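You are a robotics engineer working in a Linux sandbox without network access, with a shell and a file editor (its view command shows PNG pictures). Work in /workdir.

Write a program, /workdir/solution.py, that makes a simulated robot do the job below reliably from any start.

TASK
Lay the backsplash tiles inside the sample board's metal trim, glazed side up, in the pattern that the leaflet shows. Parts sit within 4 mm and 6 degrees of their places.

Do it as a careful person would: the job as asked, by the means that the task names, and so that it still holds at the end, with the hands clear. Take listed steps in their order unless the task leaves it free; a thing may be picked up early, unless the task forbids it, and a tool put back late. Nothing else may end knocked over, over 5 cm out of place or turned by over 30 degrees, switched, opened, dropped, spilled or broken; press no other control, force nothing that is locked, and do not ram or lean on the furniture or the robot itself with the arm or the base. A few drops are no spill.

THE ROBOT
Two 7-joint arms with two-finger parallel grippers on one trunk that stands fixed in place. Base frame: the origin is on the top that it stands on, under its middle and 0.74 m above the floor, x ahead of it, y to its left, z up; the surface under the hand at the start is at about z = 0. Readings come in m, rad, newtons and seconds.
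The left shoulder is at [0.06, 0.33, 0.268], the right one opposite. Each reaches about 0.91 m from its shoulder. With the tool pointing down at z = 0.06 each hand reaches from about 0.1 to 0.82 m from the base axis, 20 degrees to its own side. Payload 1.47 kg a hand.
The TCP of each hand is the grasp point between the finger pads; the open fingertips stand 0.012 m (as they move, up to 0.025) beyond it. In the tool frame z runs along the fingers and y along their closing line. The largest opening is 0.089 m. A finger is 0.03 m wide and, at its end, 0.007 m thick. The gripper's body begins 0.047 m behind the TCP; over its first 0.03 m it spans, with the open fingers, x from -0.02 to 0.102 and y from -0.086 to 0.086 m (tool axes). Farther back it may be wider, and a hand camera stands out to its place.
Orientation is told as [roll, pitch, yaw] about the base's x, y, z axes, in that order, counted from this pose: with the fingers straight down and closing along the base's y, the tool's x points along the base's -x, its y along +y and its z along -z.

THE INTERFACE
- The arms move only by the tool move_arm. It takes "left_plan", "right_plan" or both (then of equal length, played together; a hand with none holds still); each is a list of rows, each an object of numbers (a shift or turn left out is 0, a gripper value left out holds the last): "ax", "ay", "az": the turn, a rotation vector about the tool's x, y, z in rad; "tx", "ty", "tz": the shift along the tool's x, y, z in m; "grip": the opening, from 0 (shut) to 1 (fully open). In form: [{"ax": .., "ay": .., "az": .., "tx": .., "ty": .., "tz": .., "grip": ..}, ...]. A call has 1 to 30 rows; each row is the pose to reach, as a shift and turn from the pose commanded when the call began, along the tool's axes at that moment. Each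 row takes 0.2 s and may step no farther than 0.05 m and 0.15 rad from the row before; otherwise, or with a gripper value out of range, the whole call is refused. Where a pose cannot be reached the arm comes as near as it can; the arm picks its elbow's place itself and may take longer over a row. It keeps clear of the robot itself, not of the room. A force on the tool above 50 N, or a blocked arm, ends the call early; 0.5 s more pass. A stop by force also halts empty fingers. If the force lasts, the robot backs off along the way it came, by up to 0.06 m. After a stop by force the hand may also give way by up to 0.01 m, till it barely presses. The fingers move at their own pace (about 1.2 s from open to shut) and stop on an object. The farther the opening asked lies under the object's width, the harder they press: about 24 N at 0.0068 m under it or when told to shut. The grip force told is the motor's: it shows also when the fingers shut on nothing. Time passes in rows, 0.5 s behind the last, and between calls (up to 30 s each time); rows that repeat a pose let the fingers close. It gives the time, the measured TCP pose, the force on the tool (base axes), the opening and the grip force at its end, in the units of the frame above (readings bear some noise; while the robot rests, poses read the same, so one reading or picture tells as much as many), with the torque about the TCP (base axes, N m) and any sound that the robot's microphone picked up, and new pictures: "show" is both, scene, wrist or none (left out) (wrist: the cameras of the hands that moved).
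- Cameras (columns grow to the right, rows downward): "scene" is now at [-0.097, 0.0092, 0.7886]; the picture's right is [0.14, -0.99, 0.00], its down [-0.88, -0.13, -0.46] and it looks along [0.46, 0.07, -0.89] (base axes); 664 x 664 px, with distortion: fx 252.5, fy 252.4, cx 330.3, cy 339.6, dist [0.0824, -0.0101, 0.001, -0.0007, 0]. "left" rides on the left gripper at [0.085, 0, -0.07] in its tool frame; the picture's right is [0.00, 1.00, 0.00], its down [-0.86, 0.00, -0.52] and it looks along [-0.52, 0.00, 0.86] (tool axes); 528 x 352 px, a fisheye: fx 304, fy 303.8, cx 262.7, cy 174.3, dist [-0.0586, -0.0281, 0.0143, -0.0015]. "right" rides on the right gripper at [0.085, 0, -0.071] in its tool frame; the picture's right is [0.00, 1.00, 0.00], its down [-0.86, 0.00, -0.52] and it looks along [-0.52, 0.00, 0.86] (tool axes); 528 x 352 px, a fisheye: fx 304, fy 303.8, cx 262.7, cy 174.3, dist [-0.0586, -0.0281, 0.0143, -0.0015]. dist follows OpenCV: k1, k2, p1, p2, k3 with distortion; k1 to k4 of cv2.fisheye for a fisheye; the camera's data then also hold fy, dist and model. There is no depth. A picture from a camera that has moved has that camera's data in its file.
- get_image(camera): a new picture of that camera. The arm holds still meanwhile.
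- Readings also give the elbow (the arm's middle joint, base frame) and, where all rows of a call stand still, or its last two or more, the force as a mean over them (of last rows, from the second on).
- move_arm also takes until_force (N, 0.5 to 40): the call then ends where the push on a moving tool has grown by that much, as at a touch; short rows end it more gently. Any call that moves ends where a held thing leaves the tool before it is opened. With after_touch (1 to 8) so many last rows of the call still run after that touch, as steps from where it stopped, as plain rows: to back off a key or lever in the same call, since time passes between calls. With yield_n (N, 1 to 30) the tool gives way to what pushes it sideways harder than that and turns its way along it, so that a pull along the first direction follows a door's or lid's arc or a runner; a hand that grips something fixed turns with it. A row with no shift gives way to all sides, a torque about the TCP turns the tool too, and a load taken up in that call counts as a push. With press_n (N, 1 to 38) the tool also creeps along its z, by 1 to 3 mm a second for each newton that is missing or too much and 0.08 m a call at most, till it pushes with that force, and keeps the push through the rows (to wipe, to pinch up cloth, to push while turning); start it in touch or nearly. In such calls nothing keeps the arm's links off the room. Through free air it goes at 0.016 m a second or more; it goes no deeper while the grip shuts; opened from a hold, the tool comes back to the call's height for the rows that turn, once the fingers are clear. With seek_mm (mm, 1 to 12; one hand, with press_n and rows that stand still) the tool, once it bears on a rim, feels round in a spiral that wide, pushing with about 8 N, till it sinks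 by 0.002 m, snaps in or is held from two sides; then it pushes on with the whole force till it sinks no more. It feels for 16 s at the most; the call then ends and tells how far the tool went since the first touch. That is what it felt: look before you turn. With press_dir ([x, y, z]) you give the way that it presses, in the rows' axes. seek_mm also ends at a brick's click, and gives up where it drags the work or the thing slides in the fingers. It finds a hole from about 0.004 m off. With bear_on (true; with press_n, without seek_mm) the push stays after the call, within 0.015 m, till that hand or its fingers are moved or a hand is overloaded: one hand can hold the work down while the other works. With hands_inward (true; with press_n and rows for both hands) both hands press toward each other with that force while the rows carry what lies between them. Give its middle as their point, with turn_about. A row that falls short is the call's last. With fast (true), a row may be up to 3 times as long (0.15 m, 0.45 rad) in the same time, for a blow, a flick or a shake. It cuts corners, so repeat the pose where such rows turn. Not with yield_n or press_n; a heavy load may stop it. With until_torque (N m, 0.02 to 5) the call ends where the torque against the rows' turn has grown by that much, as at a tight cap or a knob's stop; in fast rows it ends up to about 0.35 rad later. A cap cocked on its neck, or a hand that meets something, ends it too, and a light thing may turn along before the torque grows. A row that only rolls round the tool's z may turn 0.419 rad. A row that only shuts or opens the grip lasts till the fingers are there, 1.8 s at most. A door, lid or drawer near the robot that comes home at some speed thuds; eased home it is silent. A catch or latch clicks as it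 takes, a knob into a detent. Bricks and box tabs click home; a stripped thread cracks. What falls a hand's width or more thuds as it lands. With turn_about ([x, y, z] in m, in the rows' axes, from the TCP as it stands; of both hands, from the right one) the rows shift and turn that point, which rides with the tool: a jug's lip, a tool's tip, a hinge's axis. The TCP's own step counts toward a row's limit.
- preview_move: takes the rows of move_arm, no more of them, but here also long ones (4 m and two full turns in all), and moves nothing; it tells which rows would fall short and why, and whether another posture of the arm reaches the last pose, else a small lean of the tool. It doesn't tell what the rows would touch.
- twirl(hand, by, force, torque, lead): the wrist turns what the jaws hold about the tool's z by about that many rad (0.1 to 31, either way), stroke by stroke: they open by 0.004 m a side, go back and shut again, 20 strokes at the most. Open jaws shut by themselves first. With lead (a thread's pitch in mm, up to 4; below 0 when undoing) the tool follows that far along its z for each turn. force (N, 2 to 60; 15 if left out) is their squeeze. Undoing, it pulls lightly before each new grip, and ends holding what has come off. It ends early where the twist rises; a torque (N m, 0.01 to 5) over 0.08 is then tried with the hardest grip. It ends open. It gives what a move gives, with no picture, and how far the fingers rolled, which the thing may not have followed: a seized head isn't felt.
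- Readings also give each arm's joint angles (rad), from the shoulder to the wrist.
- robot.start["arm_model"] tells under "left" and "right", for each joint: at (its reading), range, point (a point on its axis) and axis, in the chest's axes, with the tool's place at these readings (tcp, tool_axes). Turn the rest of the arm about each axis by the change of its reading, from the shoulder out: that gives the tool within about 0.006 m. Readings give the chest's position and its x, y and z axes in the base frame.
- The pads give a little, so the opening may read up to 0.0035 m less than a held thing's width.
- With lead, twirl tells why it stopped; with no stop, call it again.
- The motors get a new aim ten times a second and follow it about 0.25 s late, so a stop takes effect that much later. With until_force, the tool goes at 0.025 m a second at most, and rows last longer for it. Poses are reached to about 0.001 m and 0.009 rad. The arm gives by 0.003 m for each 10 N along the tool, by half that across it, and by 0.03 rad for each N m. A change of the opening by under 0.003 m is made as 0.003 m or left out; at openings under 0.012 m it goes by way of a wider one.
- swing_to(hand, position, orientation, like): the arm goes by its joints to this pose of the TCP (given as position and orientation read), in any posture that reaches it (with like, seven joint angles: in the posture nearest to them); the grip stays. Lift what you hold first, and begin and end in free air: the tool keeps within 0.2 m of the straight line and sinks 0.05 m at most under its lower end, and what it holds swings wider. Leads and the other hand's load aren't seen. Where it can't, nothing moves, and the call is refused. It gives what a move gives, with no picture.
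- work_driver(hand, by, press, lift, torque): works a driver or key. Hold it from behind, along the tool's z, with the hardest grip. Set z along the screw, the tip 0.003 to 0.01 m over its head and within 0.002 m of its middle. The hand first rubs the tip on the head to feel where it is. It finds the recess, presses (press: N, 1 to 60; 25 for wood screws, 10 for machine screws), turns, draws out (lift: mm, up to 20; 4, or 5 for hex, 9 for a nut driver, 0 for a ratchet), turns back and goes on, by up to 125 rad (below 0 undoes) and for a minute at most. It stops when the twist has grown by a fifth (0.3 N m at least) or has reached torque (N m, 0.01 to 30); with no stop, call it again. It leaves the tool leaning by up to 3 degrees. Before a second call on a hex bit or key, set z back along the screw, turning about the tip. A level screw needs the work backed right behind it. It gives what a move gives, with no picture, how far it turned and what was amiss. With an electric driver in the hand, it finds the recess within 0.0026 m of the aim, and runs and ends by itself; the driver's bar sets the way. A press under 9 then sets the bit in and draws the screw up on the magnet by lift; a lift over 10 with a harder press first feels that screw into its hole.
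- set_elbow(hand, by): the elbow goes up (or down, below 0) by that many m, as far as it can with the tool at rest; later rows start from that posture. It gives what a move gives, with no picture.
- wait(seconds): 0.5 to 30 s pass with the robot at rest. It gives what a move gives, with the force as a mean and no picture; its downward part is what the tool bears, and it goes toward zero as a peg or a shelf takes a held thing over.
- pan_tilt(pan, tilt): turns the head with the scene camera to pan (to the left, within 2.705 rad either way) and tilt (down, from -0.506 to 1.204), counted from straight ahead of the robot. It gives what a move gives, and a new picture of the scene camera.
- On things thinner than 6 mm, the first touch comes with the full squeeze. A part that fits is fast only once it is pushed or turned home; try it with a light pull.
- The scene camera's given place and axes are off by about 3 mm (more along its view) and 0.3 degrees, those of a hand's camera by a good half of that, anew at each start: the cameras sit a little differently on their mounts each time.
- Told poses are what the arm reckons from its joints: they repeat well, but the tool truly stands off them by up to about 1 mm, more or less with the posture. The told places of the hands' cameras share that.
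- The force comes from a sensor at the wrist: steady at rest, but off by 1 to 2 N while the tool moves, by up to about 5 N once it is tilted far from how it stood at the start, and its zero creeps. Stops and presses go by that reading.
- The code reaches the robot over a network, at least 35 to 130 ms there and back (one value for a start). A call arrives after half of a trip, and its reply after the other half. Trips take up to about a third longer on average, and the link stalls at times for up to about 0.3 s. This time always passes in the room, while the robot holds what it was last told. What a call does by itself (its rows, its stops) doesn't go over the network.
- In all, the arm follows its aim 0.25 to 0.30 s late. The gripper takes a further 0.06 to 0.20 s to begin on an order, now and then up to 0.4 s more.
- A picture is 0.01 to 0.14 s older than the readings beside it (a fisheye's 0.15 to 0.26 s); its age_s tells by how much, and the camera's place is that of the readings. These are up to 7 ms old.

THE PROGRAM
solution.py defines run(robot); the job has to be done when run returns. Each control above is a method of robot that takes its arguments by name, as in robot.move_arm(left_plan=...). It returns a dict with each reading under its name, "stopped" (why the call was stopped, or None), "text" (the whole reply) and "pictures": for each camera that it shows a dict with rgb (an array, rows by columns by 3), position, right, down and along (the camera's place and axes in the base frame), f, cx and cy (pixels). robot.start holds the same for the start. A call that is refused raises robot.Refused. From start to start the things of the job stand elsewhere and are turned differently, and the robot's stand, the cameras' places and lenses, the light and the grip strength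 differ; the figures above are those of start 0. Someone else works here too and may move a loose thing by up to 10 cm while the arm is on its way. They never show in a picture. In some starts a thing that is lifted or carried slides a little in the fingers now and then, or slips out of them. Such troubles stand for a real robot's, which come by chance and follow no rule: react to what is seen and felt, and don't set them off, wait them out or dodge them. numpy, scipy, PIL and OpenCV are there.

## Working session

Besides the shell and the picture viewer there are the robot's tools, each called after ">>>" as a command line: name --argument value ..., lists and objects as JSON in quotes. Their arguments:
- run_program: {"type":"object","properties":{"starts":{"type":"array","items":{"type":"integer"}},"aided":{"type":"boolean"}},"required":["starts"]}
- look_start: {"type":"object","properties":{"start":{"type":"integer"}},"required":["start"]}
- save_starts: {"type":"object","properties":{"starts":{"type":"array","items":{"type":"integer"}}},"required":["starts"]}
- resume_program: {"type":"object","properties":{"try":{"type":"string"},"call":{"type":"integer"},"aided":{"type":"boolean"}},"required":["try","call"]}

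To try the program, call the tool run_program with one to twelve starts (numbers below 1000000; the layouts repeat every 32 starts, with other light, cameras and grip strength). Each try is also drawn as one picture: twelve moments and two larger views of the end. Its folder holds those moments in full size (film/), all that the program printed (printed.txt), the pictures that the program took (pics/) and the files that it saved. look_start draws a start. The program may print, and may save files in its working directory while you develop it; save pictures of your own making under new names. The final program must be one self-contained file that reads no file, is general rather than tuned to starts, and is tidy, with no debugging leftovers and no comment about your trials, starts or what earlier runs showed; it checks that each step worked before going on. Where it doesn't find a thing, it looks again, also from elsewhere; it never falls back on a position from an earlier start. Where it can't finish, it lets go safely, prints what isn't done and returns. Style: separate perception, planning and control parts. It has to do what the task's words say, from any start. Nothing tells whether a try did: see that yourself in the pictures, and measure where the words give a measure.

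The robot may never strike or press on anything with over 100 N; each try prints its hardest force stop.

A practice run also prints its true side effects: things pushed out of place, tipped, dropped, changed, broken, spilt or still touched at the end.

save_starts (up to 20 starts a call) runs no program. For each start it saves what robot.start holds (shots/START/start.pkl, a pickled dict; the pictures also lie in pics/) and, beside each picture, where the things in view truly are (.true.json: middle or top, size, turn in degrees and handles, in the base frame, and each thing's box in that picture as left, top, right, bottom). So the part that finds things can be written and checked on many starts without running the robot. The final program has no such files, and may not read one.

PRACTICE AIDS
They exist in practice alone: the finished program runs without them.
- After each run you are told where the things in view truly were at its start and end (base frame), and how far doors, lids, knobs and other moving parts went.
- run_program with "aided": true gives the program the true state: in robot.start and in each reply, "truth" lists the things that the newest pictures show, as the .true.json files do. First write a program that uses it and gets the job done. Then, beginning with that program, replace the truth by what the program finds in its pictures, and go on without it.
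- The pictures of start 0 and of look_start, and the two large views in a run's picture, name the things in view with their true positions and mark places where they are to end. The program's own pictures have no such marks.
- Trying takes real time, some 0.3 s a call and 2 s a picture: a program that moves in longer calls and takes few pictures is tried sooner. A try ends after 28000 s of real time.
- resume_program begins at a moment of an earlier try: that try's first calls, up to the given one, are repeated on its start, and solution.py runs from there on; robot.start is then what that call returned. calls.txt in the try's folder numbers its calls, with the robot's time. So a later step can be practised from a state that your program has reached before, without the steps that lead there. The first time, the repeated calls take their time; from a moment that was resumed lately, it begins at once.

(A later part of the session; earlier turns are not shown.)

```bash
cd /workdir/dev; for s in 65 75 91 123 90 79 85 94; do echo == $s; grep "^ *lose\|^ *refute\|^ *drag\|choose_tiles\|^ *fill" ../keep/r23/$s/trace.txt | cut -c1-130 | grep -B1 -A2 "lose\|refute" | grep -v "^--"; done
```

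```text
== 65
fill 1
   lose yellow(448.4 240.0 12.0 | 170.12 t0.0)q0.91 [0.4404 0.226  0.0592]
     choose_tiles  -> [yellow(447.9 240.4 12.0 | 168.85 t0.0)q0.93]
fill 2
fill 6
   lose white(434.4 -291.9 12.0 | 90.61 t0.0)q0.96 [ 0.4316 -0.2831  0.0589]
     choose_tiles  -> [white(434.0 -311.9 12.0 | 83.58 t0.0)q0.94]
fill 7
 drag right Drag right white(167.7 -322.7 12.0 | 175.75 t0.0)q0.96 touch(180.9 -328.4 40.6 | 0.73 t28.6) by [ 0.1155 -0.0478]
  refute white(282.5 -369.5 12.0 | 176.06 t0.0)q0.96
   lose white(282.5 -369.5 12.0 | 176.06 t0.0)q0.96 [ 0.2825 -0.3695  0.012 ]
     choose_tiles  -> [white(196.1 -334.0 12.0 | 174.80 t0.0)q0.95]
 drag right Drag right white(196.1 -334.0 12.0 | 174.80 t0.0)q0.95 touch(195.8 -335.6 40.5 | -2.42 t25.3) by [ 0.0878 -0.0364]
== 75
fill 2
   lose liner(205.0 -484.6 12.0 | -179.49 t0.0)q0.87 [ 0.2706 -0.3518  0.0595]
     choose_tiles  -> [liner(251.4 -415.1 12.0 | 19.42 t0.0)q0.66]
   refute liner(251.4 -415.5 12.0 | 19.40 t0.0)q0.66
    lose liner(251.4 -415.5 12.0 | 19.40 t0.0)q0.66 [ 0.2514 -0.4155  0.012 ]
      choose_tiles  -> [liner(183.9 -455.5 12.0 | 11.04 t0.0)q0.91]
 drag right Drag right liner(183.9 -455.5 12.0 | 11.04 t0.0)q0.91 touch(187.2 -458.8 37.4 | 44.64 t14.3) by [ 0.0247 -0.0247]
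 drag right Drag right white(45.1 -216.2 12.0 | 9.34 t0.0)q0.94 touch(47.0 -207.8 40.6 | 67.51 t32.6) by [0.0185 0.0932]
   lose white(63.4 -126.9 12.0 | 9.46 t0.0)q0.94 [ 0.0644 -0.1278  0.0264]
     choose_tiles  -> [white(64.6 -126.5 12.0 | 9.50 t0.0)q0.96]
fill 8
 drag left Drag left liner(178.5 366.5 12.0 | 175.10 t0.0)q0.71 touch(180.1 367.2 40.6 | 17.32 t28.3) by [0.0878 0.0364]
  refute liner(265.3 402.5 12.0 | 174.00 t0.0)q0.71
   lose liner(265.3 402.5 12.0 | 174.00 t0.0)q0.71 [0.2653 0.4025 0.012 ]
     choose_tiles  -> [liner(236.6 391.2 12.0 | 174.04 t0.0)q0.85]
 drag left Drag left liner(236.6 391.2 12.0 | 174.04 t0.0)q0.85 touch(238.1 391.8 37.3 | 109.14 t12.1) by [0.0323 0.0134]
== 91
fill 0
   lose green(190.6 77.4 12.0 | 49.16 t0.0)q0.86 [0.1932 0.0739 0.0589]
     choose_tiles  -> [green(189.1 75.3 12.0 | 50.45 t0.0)q0.84]
   refute green(189.1 75.3 12.0 | 50.45 t0.0)q0.84
    lose green(189.1 75.3 12.0 | 50.45 t0.0)q0.84 [0.1891 0.0753 0.012 ]
      choose_tiles  -> [green(236.2 58.7 12.0 | 48.76 t0.0)q0.78]
fill 1
== 123
fill 5
   lose flower(501.8 110.5 12.0 | 32.64 t0.0)q0.96 [0.442  0.0212 0.059 ]
     choose_tiles  -> [flower(438.3 38.2 12.0 | 49.88 t0.0)q0.90]
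fill 6
fill 9
   lose yellow(533.0 -518.7 12.0 | 124.27 t0.0)q0.91 [ 0.2381 -0.1812  0.0571]
     choose_tiles  -> [yellow(259.2 -216.0 44.0 | -175.15 t0.0)q0.87]
fill 10
== 90
 drag right Drag right white(179.0 -221.4 12.0 | 118.58 t0.0)q0.96 touch(181.3 -219.7 37.3 | 132.23 t19.3) by [0.0343 0.0068]
  refute white(178.9 -221.2 12.0 | 118.62 t0.0)q0.96
   lose white(178.9 -221.2 12.0 | 118.62 t0.0)q0.96 [ 0.1789 -0.2212  0.012 ]
     choose_tiles  -> [white(186.0 -288.9 12.0 | 116.62 t0.0)q0.97]
 drag right Drag right white(186.0 -288.9 12.0 | 116.62 t0.0)q0.97 touch(185.0 -289.0 40.5 | 18.17 t26.6) by [0.0601 0.0249]
== 79
fill 7
   lose white(660.1 216.7 12.0 | 125.68 t0.0)q0.96 [0.66   0.2168 0.026 ]
     choose_tiles  -> [white(660.7 215.3 12.0 | 124.63 t0.0)q0.97]
fill 8
== 85
fill 5
   refute flower(500.8 -36.7 12.0 | 71.93 t0.0)q0.57
    lose flower(500.8 -36.7 12.0 | 71.93 t0.0)q0.57 [ 0.5008 -0.0367  0.012 ]
      choose_tiles  -> [flower(496.7 -17.1 12.0 | 17.34 t0.0)q0.67]
fill 6
== 94
fill 1
   refute yellow(424.2 215.6 12.0 | -103.23 t0.0)q0.93
    lose yellow(424.2 215.6 12.0 | -103.23 t0.0)q0.93 [0.4242 0.2156 0.012 ]
      choose_tiles  -> [yellow(501.0 248.6 12.0 | -107.53 t0.0)q0.93]
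fill 2
```

```bash
cd /workdir; ls; ls dev; wc -l dev/p*.py
```

```text
dev
keep
pics
runs
shots
solution.py
start0
base.py
build.sh
cam.py
chk.py
col.py
e1.py
e2.py
e3.py
e4.py
e5.py
ed.py
gd.py
j.py
kin.py
looks.py
mp.py
p1_model.py
p2a_core.py
p2b_find.py
p2c_close.py
p3a_paths.py
p3b_steps.py
p4a_arm.py
p4b_job.py
rp.py
sc.py
sheet.py
sol.py
sw.py
t1.py
t10.py
t11.py
t12.py
t13.py
t14.py
t15.py
t16.py
t17.py
t18.py
t2.py
t20.py
t21.py
t22.py
t23.py
t24.py
t25.py
t26.py
t27.py
t28.py
t29.py
t3.py
t30.py
t31.py
t32.py
t33.py
t34.py
t35.py
t4.py
t5.py
t6.py
t7.py
t8.py
t9.py
tl.py
tr.py
truth.py
x_flip.py
x_gather.py
x_log.py
x_near.py
x_prev.py
   318 dev/p1_model.py
   309 dev/p2a_core.py
   267 dev/p2b_find.py
    77 dev/p2c_close.py
   221 dev/p3a_paths.py
   367 dev/p3b_steps.py
   156 dev/p4a_arm.py
   547 dev/p4b_job.py
  2262 total
```

```bash
cd /workdir; cat dev/p4a_arm.py
```

```text
# ----------------------------------------------------------------------------
# Control: one arm
# ----------------------------------------------------------------------------


class Link:
    """The connection to the robot, with the newest readings."""

    def __init__(self, robot):
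        self.robot = robot
        self.readings = dict(robot.start)

    def call(self, name, **arguments):
        reply = getattr(self.robot, name)(**arguments)
        if "left_position" in reply or "right_position" in reply:
            self.readings.update(reply)
        return reply

    def picture(self, camera):
        return self.call("get_image", camera=camera)["pictures"][camera]


class Arm:
    ROW_KEYS = ("tx", "ty", "tz", "ax", "ay", "az")
    ROW_TURN = 0.135

    def __init__(self, link, name):
        self.link, self.name = link, name
        self.chain = Chain(link.readings["arm_model"][name], link.readings["chest position"])
        self.mount = np.eye(4)

    def reading(self, what):
        return self.link.readings[f"{self.name}_{what}"]

    @property
    def pose(self):
        turn = Rotation.from_euler("xyz", self.reading("orientation")).as_matrix()
        return frame(self.reading("position"), turn @ TOOL_DOWN)

    @property
    def opening(self):
        return self.reading("grip_width")

    @property
    def bones(self):
        return self.chain.bones(self.reading("joint angles"))

    @property
    def is_twisted(self):
        """Whether the shoulder is turning over, so that the elbow can't be raised any more."""
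        return abs(self.reading("joint angles")[2]) > 1.3

    @property
    def touches_laid_face(self):
        """Whether the shut fingertips stand as high as the face of a tile that lies flat on the board."""
        return abs(lowest_fingertip(self.pose, 0.0) - LAID_TOP) < 0.002

    def _rows(self, start, poses, opening):
        rows, last = [], np.zeros(3)
        for pose in poses:
            turn = turn_between(start, pose)
            axis = turn / (np.linalg.norm(turn) + 1e-12)
            last = turn + axis * 2 * np.pi * np.round((last - turn) @ axis / (2 * np.pi))
            rows.append(dict(zip(self.ROW_KEYS, map(float, [*apply(inverse(start), pose[:3, 3]), *last]))))
        return rows if opening is None else [dict(row, grip=min(1.0, opening / FULL_OPENING)) for row in rows]

    def _send(self, poses, opening=None, **options):
        return self.link.call("move_arm", **{f"{self.name}_plan": self._rows(self.pose, poses, opening)}, **options)

    def can_follow(self, legs, opening):
        start = hand_pose(self.pose[:3, 3], heading_and_lean(self.pose)[0]) if tilt_of(self.pose) < 0.03 else self.pose
        rows = self._rows(start, divide(start, legs, 0.2, 1.0), opening)
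        try:
            reply = self.link.call("preview_move", **{f"{self.name}_plan": rows})
        except self.link.robot.Refused:
            return False
        return "every row is in reach" in reply["text"]

    def _rows_till_astray(self, poses, wall):
        """After how many of these poses the arm has to be straightened, if its drifting elbow could reach the wall."""
        if self.chain.base[1] + self.chain.upper_arm < wall - ELBOW_CLEARANCE + 0.02:
            return len(poses)
        path = [self.pose, *poses]
        for count, angles in enumerate(self.chain.postures(self.reading("joint angles"), path)):
            swivel, twist = abs(self.chain.swivel(angles)), abs(angles[2])
            near_wall = self.chain.bones(angles)[4, 1] > wall - ELBOW_CLEARANCE
            crossing = np.abs(path[count + 1] - path[count])[:2].max() > 0.002
            if count and crossing and (swivel * twist > 0.1 or twist > 0.7 or near_wall and swivel > 0.1):
                return count
        return len(poses)

    def follow(self, legs, step=0.04, opening=None, wall=np.inf, **options):
        """Moves along the legs of a path, with a short rest after each. Tells why it stopped, or None."""
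        poses = divide(self.pose, legs, step, self.ROW_TURN, rest="until_force" not in options)
        while poses:
            poses = divide(self.pose, [poses[:1]], 0.049, 0.149) + poses[1:]
            count = self._rows_till_astray(poses[:30], wall)
            batch, poses = poses[:count], poses[count:]
            stopped = self._send(batch, opening, **options)["stopped"]
            if stopped:
                return stopped
            if np.linalg.norm(self.pose[:3, 3] - batch[-1][:3, 3]) > 0.012:
                return "fell short"
            if poses and count < 30:
                self.straighten()
        return None

    def go(self, pose, **options):
        return self.follow([[pose]], **options)

    def settle(self, pose, tolerance=0.0004, tries=5):
        """Works off the joints' play with small corrections, unless something holds against them."""
        force = np.array(self.reading("wrist_force"))
        for _ in range(tries):
            error = inverse(self.pose) @ pose
            turn = np.abs(turn_between(self.pose, pose)) * [0.03, 0.04, 0.07]
            pushing = np.linalg.norm(self.reading("wrist_force") - force) > 3.5
            if pushing or max(np.abs(error[:3, 3]).max(), turn.max()) < tolerance:
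                break
            self._send(divide(self.pose, [[pose]], 0.005, 0.05))

    def rub(self, goal):
        """Moves to a pose with the fingertips pressed down, in stages that each change the lean only a little."""
        for stage in divide(self.pose, [[goal]], 0.1, 0.07):
            start = self.pose
            end = shifted(stage, (0, 0, start[2, 3] - stage[2, 3]))
            poses = [start, *divide(start, [[end]], 0.006, 0.03, rest=True)]
            if self._send(poses, press_n=6, press_dir=(-start[2, :3]).tolist())["stopped"]:
                break

    def feel_round(self):
        """Rubs in a small spiral until what the fingertips press on sinks."""
        self.link.call("move_arm", **{f"{self.name}_plan": [{}] * 3}, press_n=6, seek_mm=4)

    def raise_elbow(self):
        if abs(self.chain.swivel(self.reading("joint angles"))) > 0.3:
            self.link.call("set_elbow", hand=self.name, by=0.4)

    def straighten(self):
        """Swings back into the plain posture on the spot. From far off it that would stir the hand too much."""
        angles = self.reading("joint angles")
        if abs(angles[2] * self.chain.swivel(angles)) < 0.2 and not self.is_twisted and tilt_of(self.pose) < 0.05:
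            with suppress(self.link.robot.Refused):
                self.swing(self.pose)
        self.raise_elbow()

    def grip(self, opening):
        self.link.call("move_arm", **{f"{self.name}_plan": [{"grip": min(1.0, opening / FULL_OPENING)}]})

    def swing(self, pose):
        """Goes to a pose by the joints, in the plain elbow-up posture."""
        orientation = Rotation.from_matrix(pose[:3, :3] @ TOOL_DOWN).as_euler("xyz")
        self.link.call("swing_to", hand=self.name, position=pose[:3, 3].tolist(),
                       orientation=orientation.tolist(), like=self.chain.plain_posture(pose))
```

```bash
cd /workdir; cat dev/p4b_job.py
```

```text
# ----------------------------------------------------------------------------
# Control: the job
# ----------------------------------------------------------------------------


class CannotFinish(Exception):
    pass


class Job:
    STEPS_PER_SLOT = 16

    def __init__(self, robot):
        self.link = Link(robot)
        self.arms = {side: Arm(self.link, side) for side in ("left", "right")}
        self.chains = {side: arm.chain for side, arm in self.arms.items()}
        self.head_mount = np.eye(4)
        self.woods = {}
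        self.boards = {}
        self.scene = None
        self.at_work = None

    # Moving about

    def travel(self, arm, goal, height=TRAVEL_HEIGHT, body=HAND, **options):
        """Takes a hand to a pose on a free path, and tells whether it got there."""
        legs = route(arm.chain, self.scene, arm.pose, goal, height, body)
        arm.raise_elbow()
        arrived = legs is not None and not arm.follow(legs, wall=self.scene.wall, **options)
        arm.raise_elbow()
        return arrived

    def park(self, arm):
        rest = rest_pose(arm.chain, self.scene)
        there = np.linalg.norm((arm.pose - rest)[:3, 3]) < 0.02
        if not there and (self.scene is None or not self.travel(arm, rest, opening=FULL_OPENING)):
            arm.go(raised(arm.pose, 0.3), opening=FULL_OPENING)
            arm.swing(rest)
        elif arm.is_twisted:
            arm.swing(rest)

    def use(self, side):
        """The arm of this side with its elbow up, and with the other one out of its way."""
        for arm in self.arms.values():
            if arm.name != side or arm.is_twisted:
                self.park(arm)
        self.at_work = side
        self.arms[side].raise_elbow()
        return self.arms[side]

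    # Looking

    def look(self, arm=None, masked=False):
        """A new view from a hand's camera, or from the head's."""
        camera = arm.name if arm else "scene"
        view = View(self.link.picture(camera), arm.mount if arm else self.head_mount)
        if arm:
            view.hide_fingers(arm.pose, arm.opening)
        if masked:
            self.mask(view)
        if camera not in self.woods:
            self.woods[camera] = wood_colour(view)
        view.wood = self.woods[camera]
        return view

    def mask(self, view):
        for arm in self.arms.values():
            view.hide_arm(arm.bones)
        if self.scene:
            view.hide_leaflet(self.scene.leaflet)

    def peek(self, point, z=0.16, side=None):
        """A view of a point of the table from a hand's camera, or None if no hand gets there."""
        def nearness(name):
            return self.chains[name].polar(point)[0] - 0.2 * (name == self.at_work)

        for name in [side] if side else sorted(self.arms, key=nearness):
            arm = self.use(name)
            for pose in lookouts(arm.chain, self.scene, point, z):
                legs = route(arm.chain, self.scene, arm.pose, pose)
                if legs and arm.can_follow(legs, FULL_OPENING) and self.travel(arm, pose, opening=FULL_OPENING):
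                    return self.look(arm, masked=True)
        return None

    def overview(self):
        """Views of the whole table, with both arms out of the way."""
        for arm in self.arms.values():
            self.park(arm)
        return [self.look(arm, masked=True) for arm in (None, *self.arms.values())]

    def find_fixtures(self, views):
        """Finds the board and the leaflet, if need be with the head turned another way."""
        board, leaflet = find_board(views[:1]), find_leaflet(views[0])
        for pan, tilt in ((0.0, 1.0), (0.3, 1.15), (-0.3, 1.15)):
            if board is None or leaflet is None:
                self.link.call("pan_tilt", pan=pan, tilt=tilt)
                views[0] = self.look(masked=True)
                board = find_board(views) if board is None else board
                leaflet = find_leaflet(views[0]) if leaflet is None else leaflet
        if board is None or leaflet is None:
            raise CannotFinish("the board wasn't found" if board is None else "no leaflet with this plan was found")
        return board, leaflet

    def calibrate(self, arm):
        """Looks at the empty board from three sides, which tells where the hand's camera really sits."""
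        arm.mount = np.eye(4)
        views = []
        for z, spin in ((0.2, 1.6), (0.11, 0.0), (0.2, -1.6)):
            poses = [arm.chain.pose_over(self.scene.board[:3, 3], z + up, spin) for up in (0.0, 0.04, 0.08)]
            pose = next((pose for pose in poses if hand_room(self.scene, pose) > 0.025), None)
            if pose is not None and self.travel(arm, pose, opening=FULL_OPENING):
                views.append(self.look(arm))
        fit = calibrate_hand(views, self.scene.board) if len(views) > 1 else None
        if fit is None or fit.quality < 0.6:
            return False
        arm.mount = fit.mount
        self.scene.board = self.boards[arm.name] = levelled(fit.pose, 0.0)
        return True

    def survey(self):
        for _ in range(3):
            views = self.overview()
            board, leaflet = self.find_fixtures(views)
            self.scene = Scene(board, leaflet, find_table(views[0]), [chain.base for chain in self.chains.values()])
            if all(self.calibrate(self.use(side)) for side in self.arms):
                break
        else:
            raise CannotFinish("the board couldn't be measured")
        self.park(self.arms[self.at_work])
        self.head_mount = self.head_mount @ calibrate_head(self.look(masked=True), self.scene.board)
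        leaflet = find_leaflet(self.look())
        self.scene.leaflet = self.scene.leaflet if leaflet is None else leaflet
        self.note_tiles(self.overview(), dropped=False)

    def update_board(self, view, about, others=(), landmarks=False):
        """Measures the board, starting from where the working arm's readings had it. Tells whether it is there."""
        known = self.boards[self.at_work]
        board = refit_board(view, replace(self.scene, board=known), about, others, landmarks)
        if board is None:
            return False
        if np.abs(footprint(board, TRIM_INSIDE) - footprint(known, TRIM_INSIDE)).max() > 0.003:
            self.move_board(board)
        self.scene.board = board
        return True

    def move_board(self, board):
        motion = board @ inverse(self.boards[self.at_work])
        self.boards = {side: motion @ pose for side, pose in self.boards.items()}
        self.scene.board = board

    def view_of_board(self, about, z=0.17):
        """A view of a point of the board from above. The board is looked for anew if it isn't there."""
        for _ in range(3):
            view = self.peek(apply(self.scene.board, (*about, 0)), z)
            if view and self.update_board(view, about):
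                return view
            board = find_board(self.overview())
            if board is not None:
                self.move_board(max(board_yaws(board), key=lambda pose: pose[:2, 0] @ self.scene.board[:2, 0]))
        raise CannotFinish("the board isn't where it was, and wasn't found again")

    def missing(self):
        """How many tiles of each glaze are neither laid nor known to lie about."""
        counts = dict.fromkeys(GLAZES, 0)
        for index, slot in enumerate(PATTERN):
            counts[slot.kind] += index not in self.scene.laid
        for tile in self.scene.loose:
            counts[tile.glaze] -= 1
        return counts

    def note_tiles(self, views, dropped=True):
        """Adds the missing tiles that these views show to the loose ones. Dropped ones may lie in any way."""
        wanted = self.missing()
        kinds = [name for name, kind in (KINDS if dropped else GLAZES).items() if wanted[kind.glaze] > 0]
        candidates = []
        for view in views:
            reach = 0.1 + view.origin[2] * (0.85 if view.fisheye else 2.0)
            middle = (view.origin + view.pose[:3, 2] * view.origin[2] * 0.7)[:2]
            low, high = np.maximum(middle - reach, self.scene.table[0]), np.minimum(middle + reach, self.scene.table[2])
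            candidates += spot_tiles(view, kinds, box(*low, *high), self.scene, dropped)
        self.scene.loose += choose_tiles(candidates, wanted, self.scene.loose + self.scene.laid_tiles())

    def search(self, glaze, near=None):
        """Looks for a missing tile: near where it was, then over the whole table, then from more places."""
        count = self.missing()[glaze]
        places = [(0.3, 0.0), (0.2, 0.2), (0.2, -0.2), (0.45, 0.35), (0.45, -0.35), (0.15, 0.5), (0.15, -0.5),
                  (0.5, 0.0), (0.6, 0.5), (0.6, -0.5), (0.05, 0.15), (0.05, -0.15)]
        looks = [lambda: [self.peek(near, 0.2)]] * (near is not None) + [self.overview]
        for look in looks + [lambda place=place: [self.peek(np.array(place), 0.22)] for place in places]:
            self.note_tiles([view for view in look() if view])
            if self.missing()[glaze] < count:
                return True
        self.scene.refuted.clear()
        return False

    def lose(self, tile, near):
        self.scene.loose.remove(tile)
        known = len(self.scene.loose)
        self.search(tile.glaze, near)
        for found in self.scene.loose[known:]:
            if found.kind == tile.kind:
                found.holds, found.drags = list(tile.holds), tile.drags

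    def refute(self, tile):
        self.scene.refuted.append(tile)
        self.lose(tile, tile.pose[:3, 3])

    def review(self, point):
        """Looks whether the tiles around a point are still there, and whether missing ones have come."""
        view = self.peek(point, 0.2)
        if view:
            self.scene.loose = [tile for tile in self.scene.loose
                                if np.linalg.norm(tile.pose[:3, 3] - point) > 0.18 or self.update(view, tile)]
            self.note_tiles([view])

    def update(self, view, tile, shift=0.009, turn=0.12):
        """Measures a loose tile anew near where it is thought to be, and tells whether it is there."""
        found = locate_tile(view, tile.kind, tile.pose, self.scene.supports(tile), shift, turn)
        if not confirms(found, tile):
            return False
        tile.pose = found.pose
        return True

    def update_or_search(self, view, tile, **reach):
        if view is None or not self.update(view, tile, **reach):
            self.refute(tile)
            return False
        return True

    # Handling a tile

    def is_holding(self, arm, tile):
        return abs(arm.opening - KINDS[tile.kind].width) < 0.004 and arm.reading("grasp_force") > 5

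    def pick(self, arm, tile, grasp):
        """Grips a tile where it lies. Returns its pose in the tool's frame, or None."""
        planned, width = tile.pose, KINDS[tile.kind].width
        tile.holds.append(grasp.hold)
        if not self.travel(arm, look_pose(planned @ grasp.hold), opening=grasp.opening):
            return None
        view = self.look(arm)
        if not self.update_or_search(view, tile):
            return None
        for other in self.scene.loose:
            if other is not tile and gap_between(other.outline, tile.outline) < 0.04:
                self.update(view, other)
        grip = tile.pose @ grasp.hold
        room = finger_room(grip, grasp.opening, width, self.scene.solids(tile))
        if room < 0.001 or hand_room(self.scene, grip) < 0.002:
            return None
        if arm.follow([[shifted(grip, (0, 0, 0.012))], [grip]], step=0.005, until_force=4):
            arm.go(look_pose(grip))
            self.review(tile.pose[:3, 3])
            return None
        arm.settle(grip, 0.0007, 2)
        arm.grip(0.0)
        if self.is_holding(arm, tile):
            error = apply(inverse(grip), arm.pose[:3, 3]) * (1, 0, 1)
            return inverse(grasp.hold @ frame(error))
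        arm.grip(grasp.opening)
        arm.go(look_pose(grip))
        self.refute(tile)
        return None

    def bring(self, arm, tile, held, tool):
        """Lifts the gripped tile and takes the hand to a pose, or over it. Tells whether it came along."""
        height = carry_height(self.scene, tile, inverse(held))
        arm.go(raised(arm.pose, min(height, arm.pose[2, 3] + 0.014)), step=0.007)
        return self.is_holding(arm, tile) and self.travel(arm, raised(tool, height), height,
                                                          loaded_hand(tile.kind, held), step=0.03)

    def set_down(self, arm, tile, held, place):
        """Lowers the held tile onto the table, or onto whatever it meets first, and lets go."""
        arm.go(place @ inverse(held), step=0.005, until_force=3)
        tile.pose = arm.pose @ held
        arm.grip(KINDS[tile.kind].width + 0.01)
        arm.go(raised(arm.pose, 0.13))
        tile.pose = resting_pose(tile.kind, tile.pose, self.scene.supports(tile))
        self.update_or_search(self.look(arm), tile)

    def measure_hold(self, arm, tile, held, slot):
        """Measures the held tile and the board in one picture. Returns the tile's pose in the tool's frame."""
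        view = self.look(arm)
        pose = refit_held(view, tile.kind, arm.pose @ held)
        if pose is None or not self.update_board(view, PATTERN[slot][1:3], [Tile(tile.kind, pose)], landmarks=True):
            return None
        return inverse(arm.pose) @ pose

    def insert(self, arm, tile, held, slot):
        """Lowers the held tile into its slot. Returns its pose in the tool's frame, and whether it is in."""
        width = KINDS[tile.kind].width
        blocked = []
        for _ in range(6):
            measured = self.measure_hold(arm, tile, held, slot) if self.is_holding(arm, tile) else None
            if measured is None:
                break
            held = measured
            entry = self.scene.board @ entry_pose(self.scene, slot, blocked)
            tool = release_pose(nearest_alike(tile.kind, entry, arm.pose @ held), held, width)
            lift = (tool @ held)[2, 3] - LAID_TOP
            if tilt_of(tool) > 0.15 or lift > TRIM_TOP - PLATE_TOP - 0.001:
                break
            over = shifted(tool, (0, 0, THICKNESS - lift + 0.003))
            if not arm.go(over, step=0.005, until_force=3):
                arm.settle(over)
                arm.go(tool, step=0.002, until_force=2.5)
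                if arm.pose[2, 3] < tool[2, 3] + 0.0016:
                    return held, True
                blocked.append(inverse(self.scene.board) @ arm.pose @ held)
            arm.go(shifted(arm.pose, (0, 0, 0.012)), step=0.006)
        return held, False

    def seat(self, arm, tile, held, slot):
        """Slides the held tile to its place within the slot, lets go, and feels and looks how it lies."""
        width = KINDS[tile.kind].width
        measured = self.measure_hold(arm, tile, held, slot) if self.is_holding(arm, tile) else None
        held = held if measured is None else measured
        place = nearest_alike(tile.kind, self.scene.board @ seat_pose(slot), arm.pose @ held)
        arm.settle(release_pose(place, held, width))
        tile.pose = levelled(arm.pose @ held, LAID_TOP)
        arm.grip(width + 0.008)
        touch = hand_pose((*arm.pose[:2, 3], LAID_TOP + tip_reach(0.0)), heading_and_lean(arm.pose)[0])
        arm.go(shifted(touch, (0, 0, 0.013)))
        arm.grip(0.0)
        lies_flat = self.feel(arm, touch) and arm.touches_laid_face
        arm.follow([[raised(touch, 0.125)]], step=0.025, opening=FULL_OPENING)
        self.take_stock(self.look(arm), tile, slot if lies_flat else None)

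    def feel(self, arm, touch):
        """Lowers the shut fingertips, and tells whether they met something."""
        return bool(arm.go(shifted(touch, (0, 0, -0.007)), step=0.003, until_force=2.5))

    def carry(self, arm, step):
        tile = step.tile
        held = self.pick(arm, tile, step.grasp)
        if held is None:
            return
        if step.slot is None:
            self.put_away(arm, tile, held, [step.target])
            return
        source, inserted = tile.pose, False
        if self.bring(arm, tile, held, step.target @ inverse(held)):
            held, inserted = self.insert(arm, tile, held, step.slot)
        if inserted:
            self.seat(arm, tile, held, step.slot)
            return
        still_held = self.is_holding(arm, tile)
        self.put_away(arm, tile, held, [source] if abs(source[2, 3] - THICKNESS) < 0.002 else [])
        if still_held:
            self.check_board()

    def put_away(self, arm, tile, held, places=()):
        """Sets the held tile on one of these places, or on any free one. If it has slipped out, it is looked for."""
        if self.is_holding(arm, tile):
            place = next((place for place in [*places, *free_places(self.scene, tile, arm.pose)]
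                          if strain(arm.chain, self.scene, place @ inverse(held)) is not None),
                         levelled(arm.pose @ held, THICKNESS))
            self.bring(arm, tile, held, place @ inverse(held))
            if self.is_holding(arm, tile):
                self.set_down(arm, tile, held, place)
                return
        near = (arm.pose @ held)[:3, 3]
        arm.go(raised(arm.pose, TRAVEL_HEIGHT))
        self.lose(tile, near)

    def turn_over(self, arm, step):
        """Passes a tile that lies face down to the other hand, which sets it down glazed side up."""
        tile = step.tile
        held = self.pick(arm, tile, step.grasp)
        if held is None:
            return
        offer = offer_pose(self.scene, arm.chain, held)
        if self.bring(arm, tile, held, upright(offer)):
            other = next(other for other in self.arms.values() if other is not arm)
            if not arm.go(offer) and self.take_over(other, arm, tile, held):
                held = inverse(other.pose) @ arm.pose @ held @ TO_OTHER_FACE
                tile.kind, tile.holds = tile.glaze, []
                self.back_out(arm)
                arm, self.at_work = other, other.name
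            arm.go(upright(arm.pose))
        self.put_away(arm, tile, held)

    def take_over(self, taker, giver, tile, held):
        """Grips the tile that the other hand holds out, and tells whether that worked."""
        grip = giver.pose @ counter_grip(tile.kind, held)
        ready = grip @ flat(0, 0, -MEETING_DISTANCE)
        if self.travel(taker, upright(ready), opening=KINDS[tile.kind].width + 0.02):
            if not (taker.follow([[ready], [grip @ flat(0, 0, -0.025)]]) or taker.go(grip, step=0.005, until_force=5)):
                taker.settle(grip, 0.0007, 2)
                taker.grip(0.0)
                if self.is_holding(taker, tile):
                    return True
            self.back_out(taker)
        return False

    def back_out(self, arm):
        """Opens a level hand, draws it away from the other one and parks it."""
        arm.grip(min(FULL_OPENING, arm.opening + 0.02))
        away = arm.pose @ flat(0, 0, -MEETING_DISTANCE)
        arm.follow([[away], [upright(away)]], step=0.02)
        self.park(arm)

    def topple(self, arm, step):
        """Tips a tile that stands on its edge over with the shut fingertips, and looks how it lies then."""
        tile, planned = step.tile, step.tile.outline
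        there = self.update_or_search(self.peek(tile.pose[:3, 3], 0.14, arm.name), tile)
        if not there or np.abs(tile.outline - planned).max() > 0.005:
            return
        if self.travel(arm, shifted(step.touch, (0, 0, 0.02)), opening=0.0):
            if not arm.go(step.touch, step=0.005, until_force=4):
                arm.go(step.end, step=0.005, until_force=10)
            arm.go(shifted(arm.pose, (0, 0, 0.035)), step=0.015)
        self.refute(tile)

    def drag(self, arm, step):
        """Slides a tile with the shut fingertips pressed on its face."""
        tile, planned = step.tile, step.tile.pose
        tile.drags += 1
        view = self.peek(planned[:3, 3], 0.14, arm.name) if step.slot is None else None
        if view and not self.update_or_search(view, tile):
            return
        touch = shifted(step.touch, (tile.pose - planned)[:3, 3])
        if not self.travel(arm, raised(touch, touch[2, 3] + 0.025), opening=0.0):
            return
        if not self.feel(arm, touch):
            arm.go(shifted(arm.pose, (0, 0, 0.035)), step=0.015)
            self.refute(tile)
            return
        goal = shifted(step.end, (touch - step.touch)[:3, 3])
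        arm.rub(goal)
        if step.slot is not None and not arm.touches_laid_face:
            arm.feel_round()
        tile.pose = shifted(tile.pose, (*(step.shift + (arm.pose - goal)[:2, 3]), 0))
        lies_flat = arm.touches_laid_face
        arm.go(shifted(arm.pose, (0, 0, 0.035)), step=0.015)
        self.take_stock(self.peek(tile.pose[:3, 3], 0.14, arm.name), tile, step.slot if lies_flat else None)

    # Checking laid tiles

    def take_stock(self, view, tile, slot):
        """Looks at a tile that was let go. With a slot, it was felt to lie flat there and counts as laid."""
        if slot is None or view is None:
            self.update_or_search(view, tile, shift=0.012, turn=0.3)
            return
        self.scene.loose.remove(tile)
        self.scene.laid[slot] = levelled(inverse(self.scene.board) @ tile.pose, LAID_TOP)
        self.update_board(view, PATTERN[slot][1:3])
        for other, pose in self.scene.laid.items():
            if other != slot and distance(pose, self.scene.laid[slot]) < 0.1:
                self.confirm(view, other, 0.0015)
        self.check_tile(view, slot)

    def confirm(self, view, slot, shift):
        """Measures a laid tile anew. Tells whether it is in its place, or None if it isn't seen."""
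        pose = refit_laid(view, self.scene, slot, shift)
        if pose is not None and is_in_place(slot, pose):
            self.scene.laid[slot] = blend(self.scene.laid[slot], pose, 0.7)
        return None if pose is None else is_in_place(slot, pose)

    def feels_laid(self, tile):
        step = self.first_feasible(cheapest(touches(self.scene, self.chains, tile, np.zeros(2)), 9))
        if step is None:
            return False
        arm = self.arms[step.side]
        over = raised(step.touch, step.touch[2, 3] + 0.025)
        lies_flat = self.travel(arm, over, opening=0.0) and self.feel(arm, step.touch) and arm.touches_laid_face
        arm.go(raised(arm.pose, over[2, 3]))
        return lies_flat

    def check_tile(self, view, slot):
        """A laid tile that isn't in its place, by this view, a second one or touch, counts as loose again."""
        if self.confirm(view, slot, 0.003):
            return
        verdict = self.confirm(self.view_of_board(PATTERN[slot][1:3], 0.14), slot, 0.006)
        tile = Tile(PATTERN[slot].kind, self.scene.board @ self.scene.laid[slot])
        if not (self.feels_laid(tile) if verdict is None else verdict):
            del self.scene.laid[slot]
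            self.scene.loose.append(tile)
            self.update_or_search(self.peek(tile.pose[:3, 3], 0.14), tile)

    def check_board(self):
        for x, slots in ((-0.07, range(6)), (0.07, range(6, len(PATTERN)))):
            if x < 0 or any(slot in self.scene.laid for slot in slots):
                view = self.view_of_board((x, 0.0))
                for slot in self.scene.laid.keys() & slots:
                    self.check_tile(view, slot)

    # The job as a whole

    def first_feasible(self, steps):
        """The first of these steps that its arm can go through, with that arm made ready."""
        for step in steps:
            arm = self.use(step.side)
            legs = whole_path(arm.chain, self.scene, arm.pose, step)
            if legs and arm.can_follow(legs, 0.0 if isinstance(step, (Drag, Toppling)) else step.grasp.opening):
                return step
        return None

    def fill(self, slot):
        glaze = PATTERN[slot].kind
        actions = {Carry: self.carry, Drag: self.drag, Toppling: self.topple, Turnover: self.turn_over}
        for _ in range(self.STEPS_PER_SLOT):
            if slot in self.scene.laid:
                return
            if not any(tile.glaze == glaze for tile in self.scene.loose) and not self.search(glaze):
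                raise CannotFinish(f"no {glaze} tile was found")
            step = self.first_feasible(next_steps(self.scene, self.chains, slot, self.at_work))
            if step is None:
                self.scene.loose = []
                self.note_tiles(self.overview())
            else:
                actions[type(step)](self.arms[step.side], step)
        if slot not in self.scene.laid:
            raise CannotFinish(f"the {glaze} tile of step {slot + 1} couldn't be laid")

    def do(self):
        self.survey()
        for _ in range(4):
            for slot in range(len(PATTERN)):
                self.fill(slot)
            self.check_board()
            if len(self.scene.laid) == len(PATTERN):
                return
        raise CannotFinish("the tiles didn't stay in their places")

    def withdraw(self):
        """Sets down whatever a hand still holds, and parks both arms."""
        for arm in self.arms.values():
            if arm.opening > 0.01 and arm.reading("grasp_force") > 5:
                arm.go(shifted(arm.pose, (0, 0, 0.03 - arm.pose[2, 3])), step=0.005, until_force=3)
                arm.grip(arm.opening + 0.01)
            self.park(arm)


def run(robot):
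    job = Job(robot)
    try:
        job.do()
        print("All tiles are laid.")
    except Exception as trouble:
        laid = job.scene.laid if job.scene else {}
        left = ", ".join(f"{index + 1} ({slot.kind})" for index, slot in enumerate(PATTERN) if index not in laid)
        print(f"Not done: {trouble}. Tiles not laid: {left or 'none'}.")
    try:
        job.withdraw()
    except robot.Refused as trouble:
        print(f"Not done: the arms couldn't be parked: {trouble}")
```

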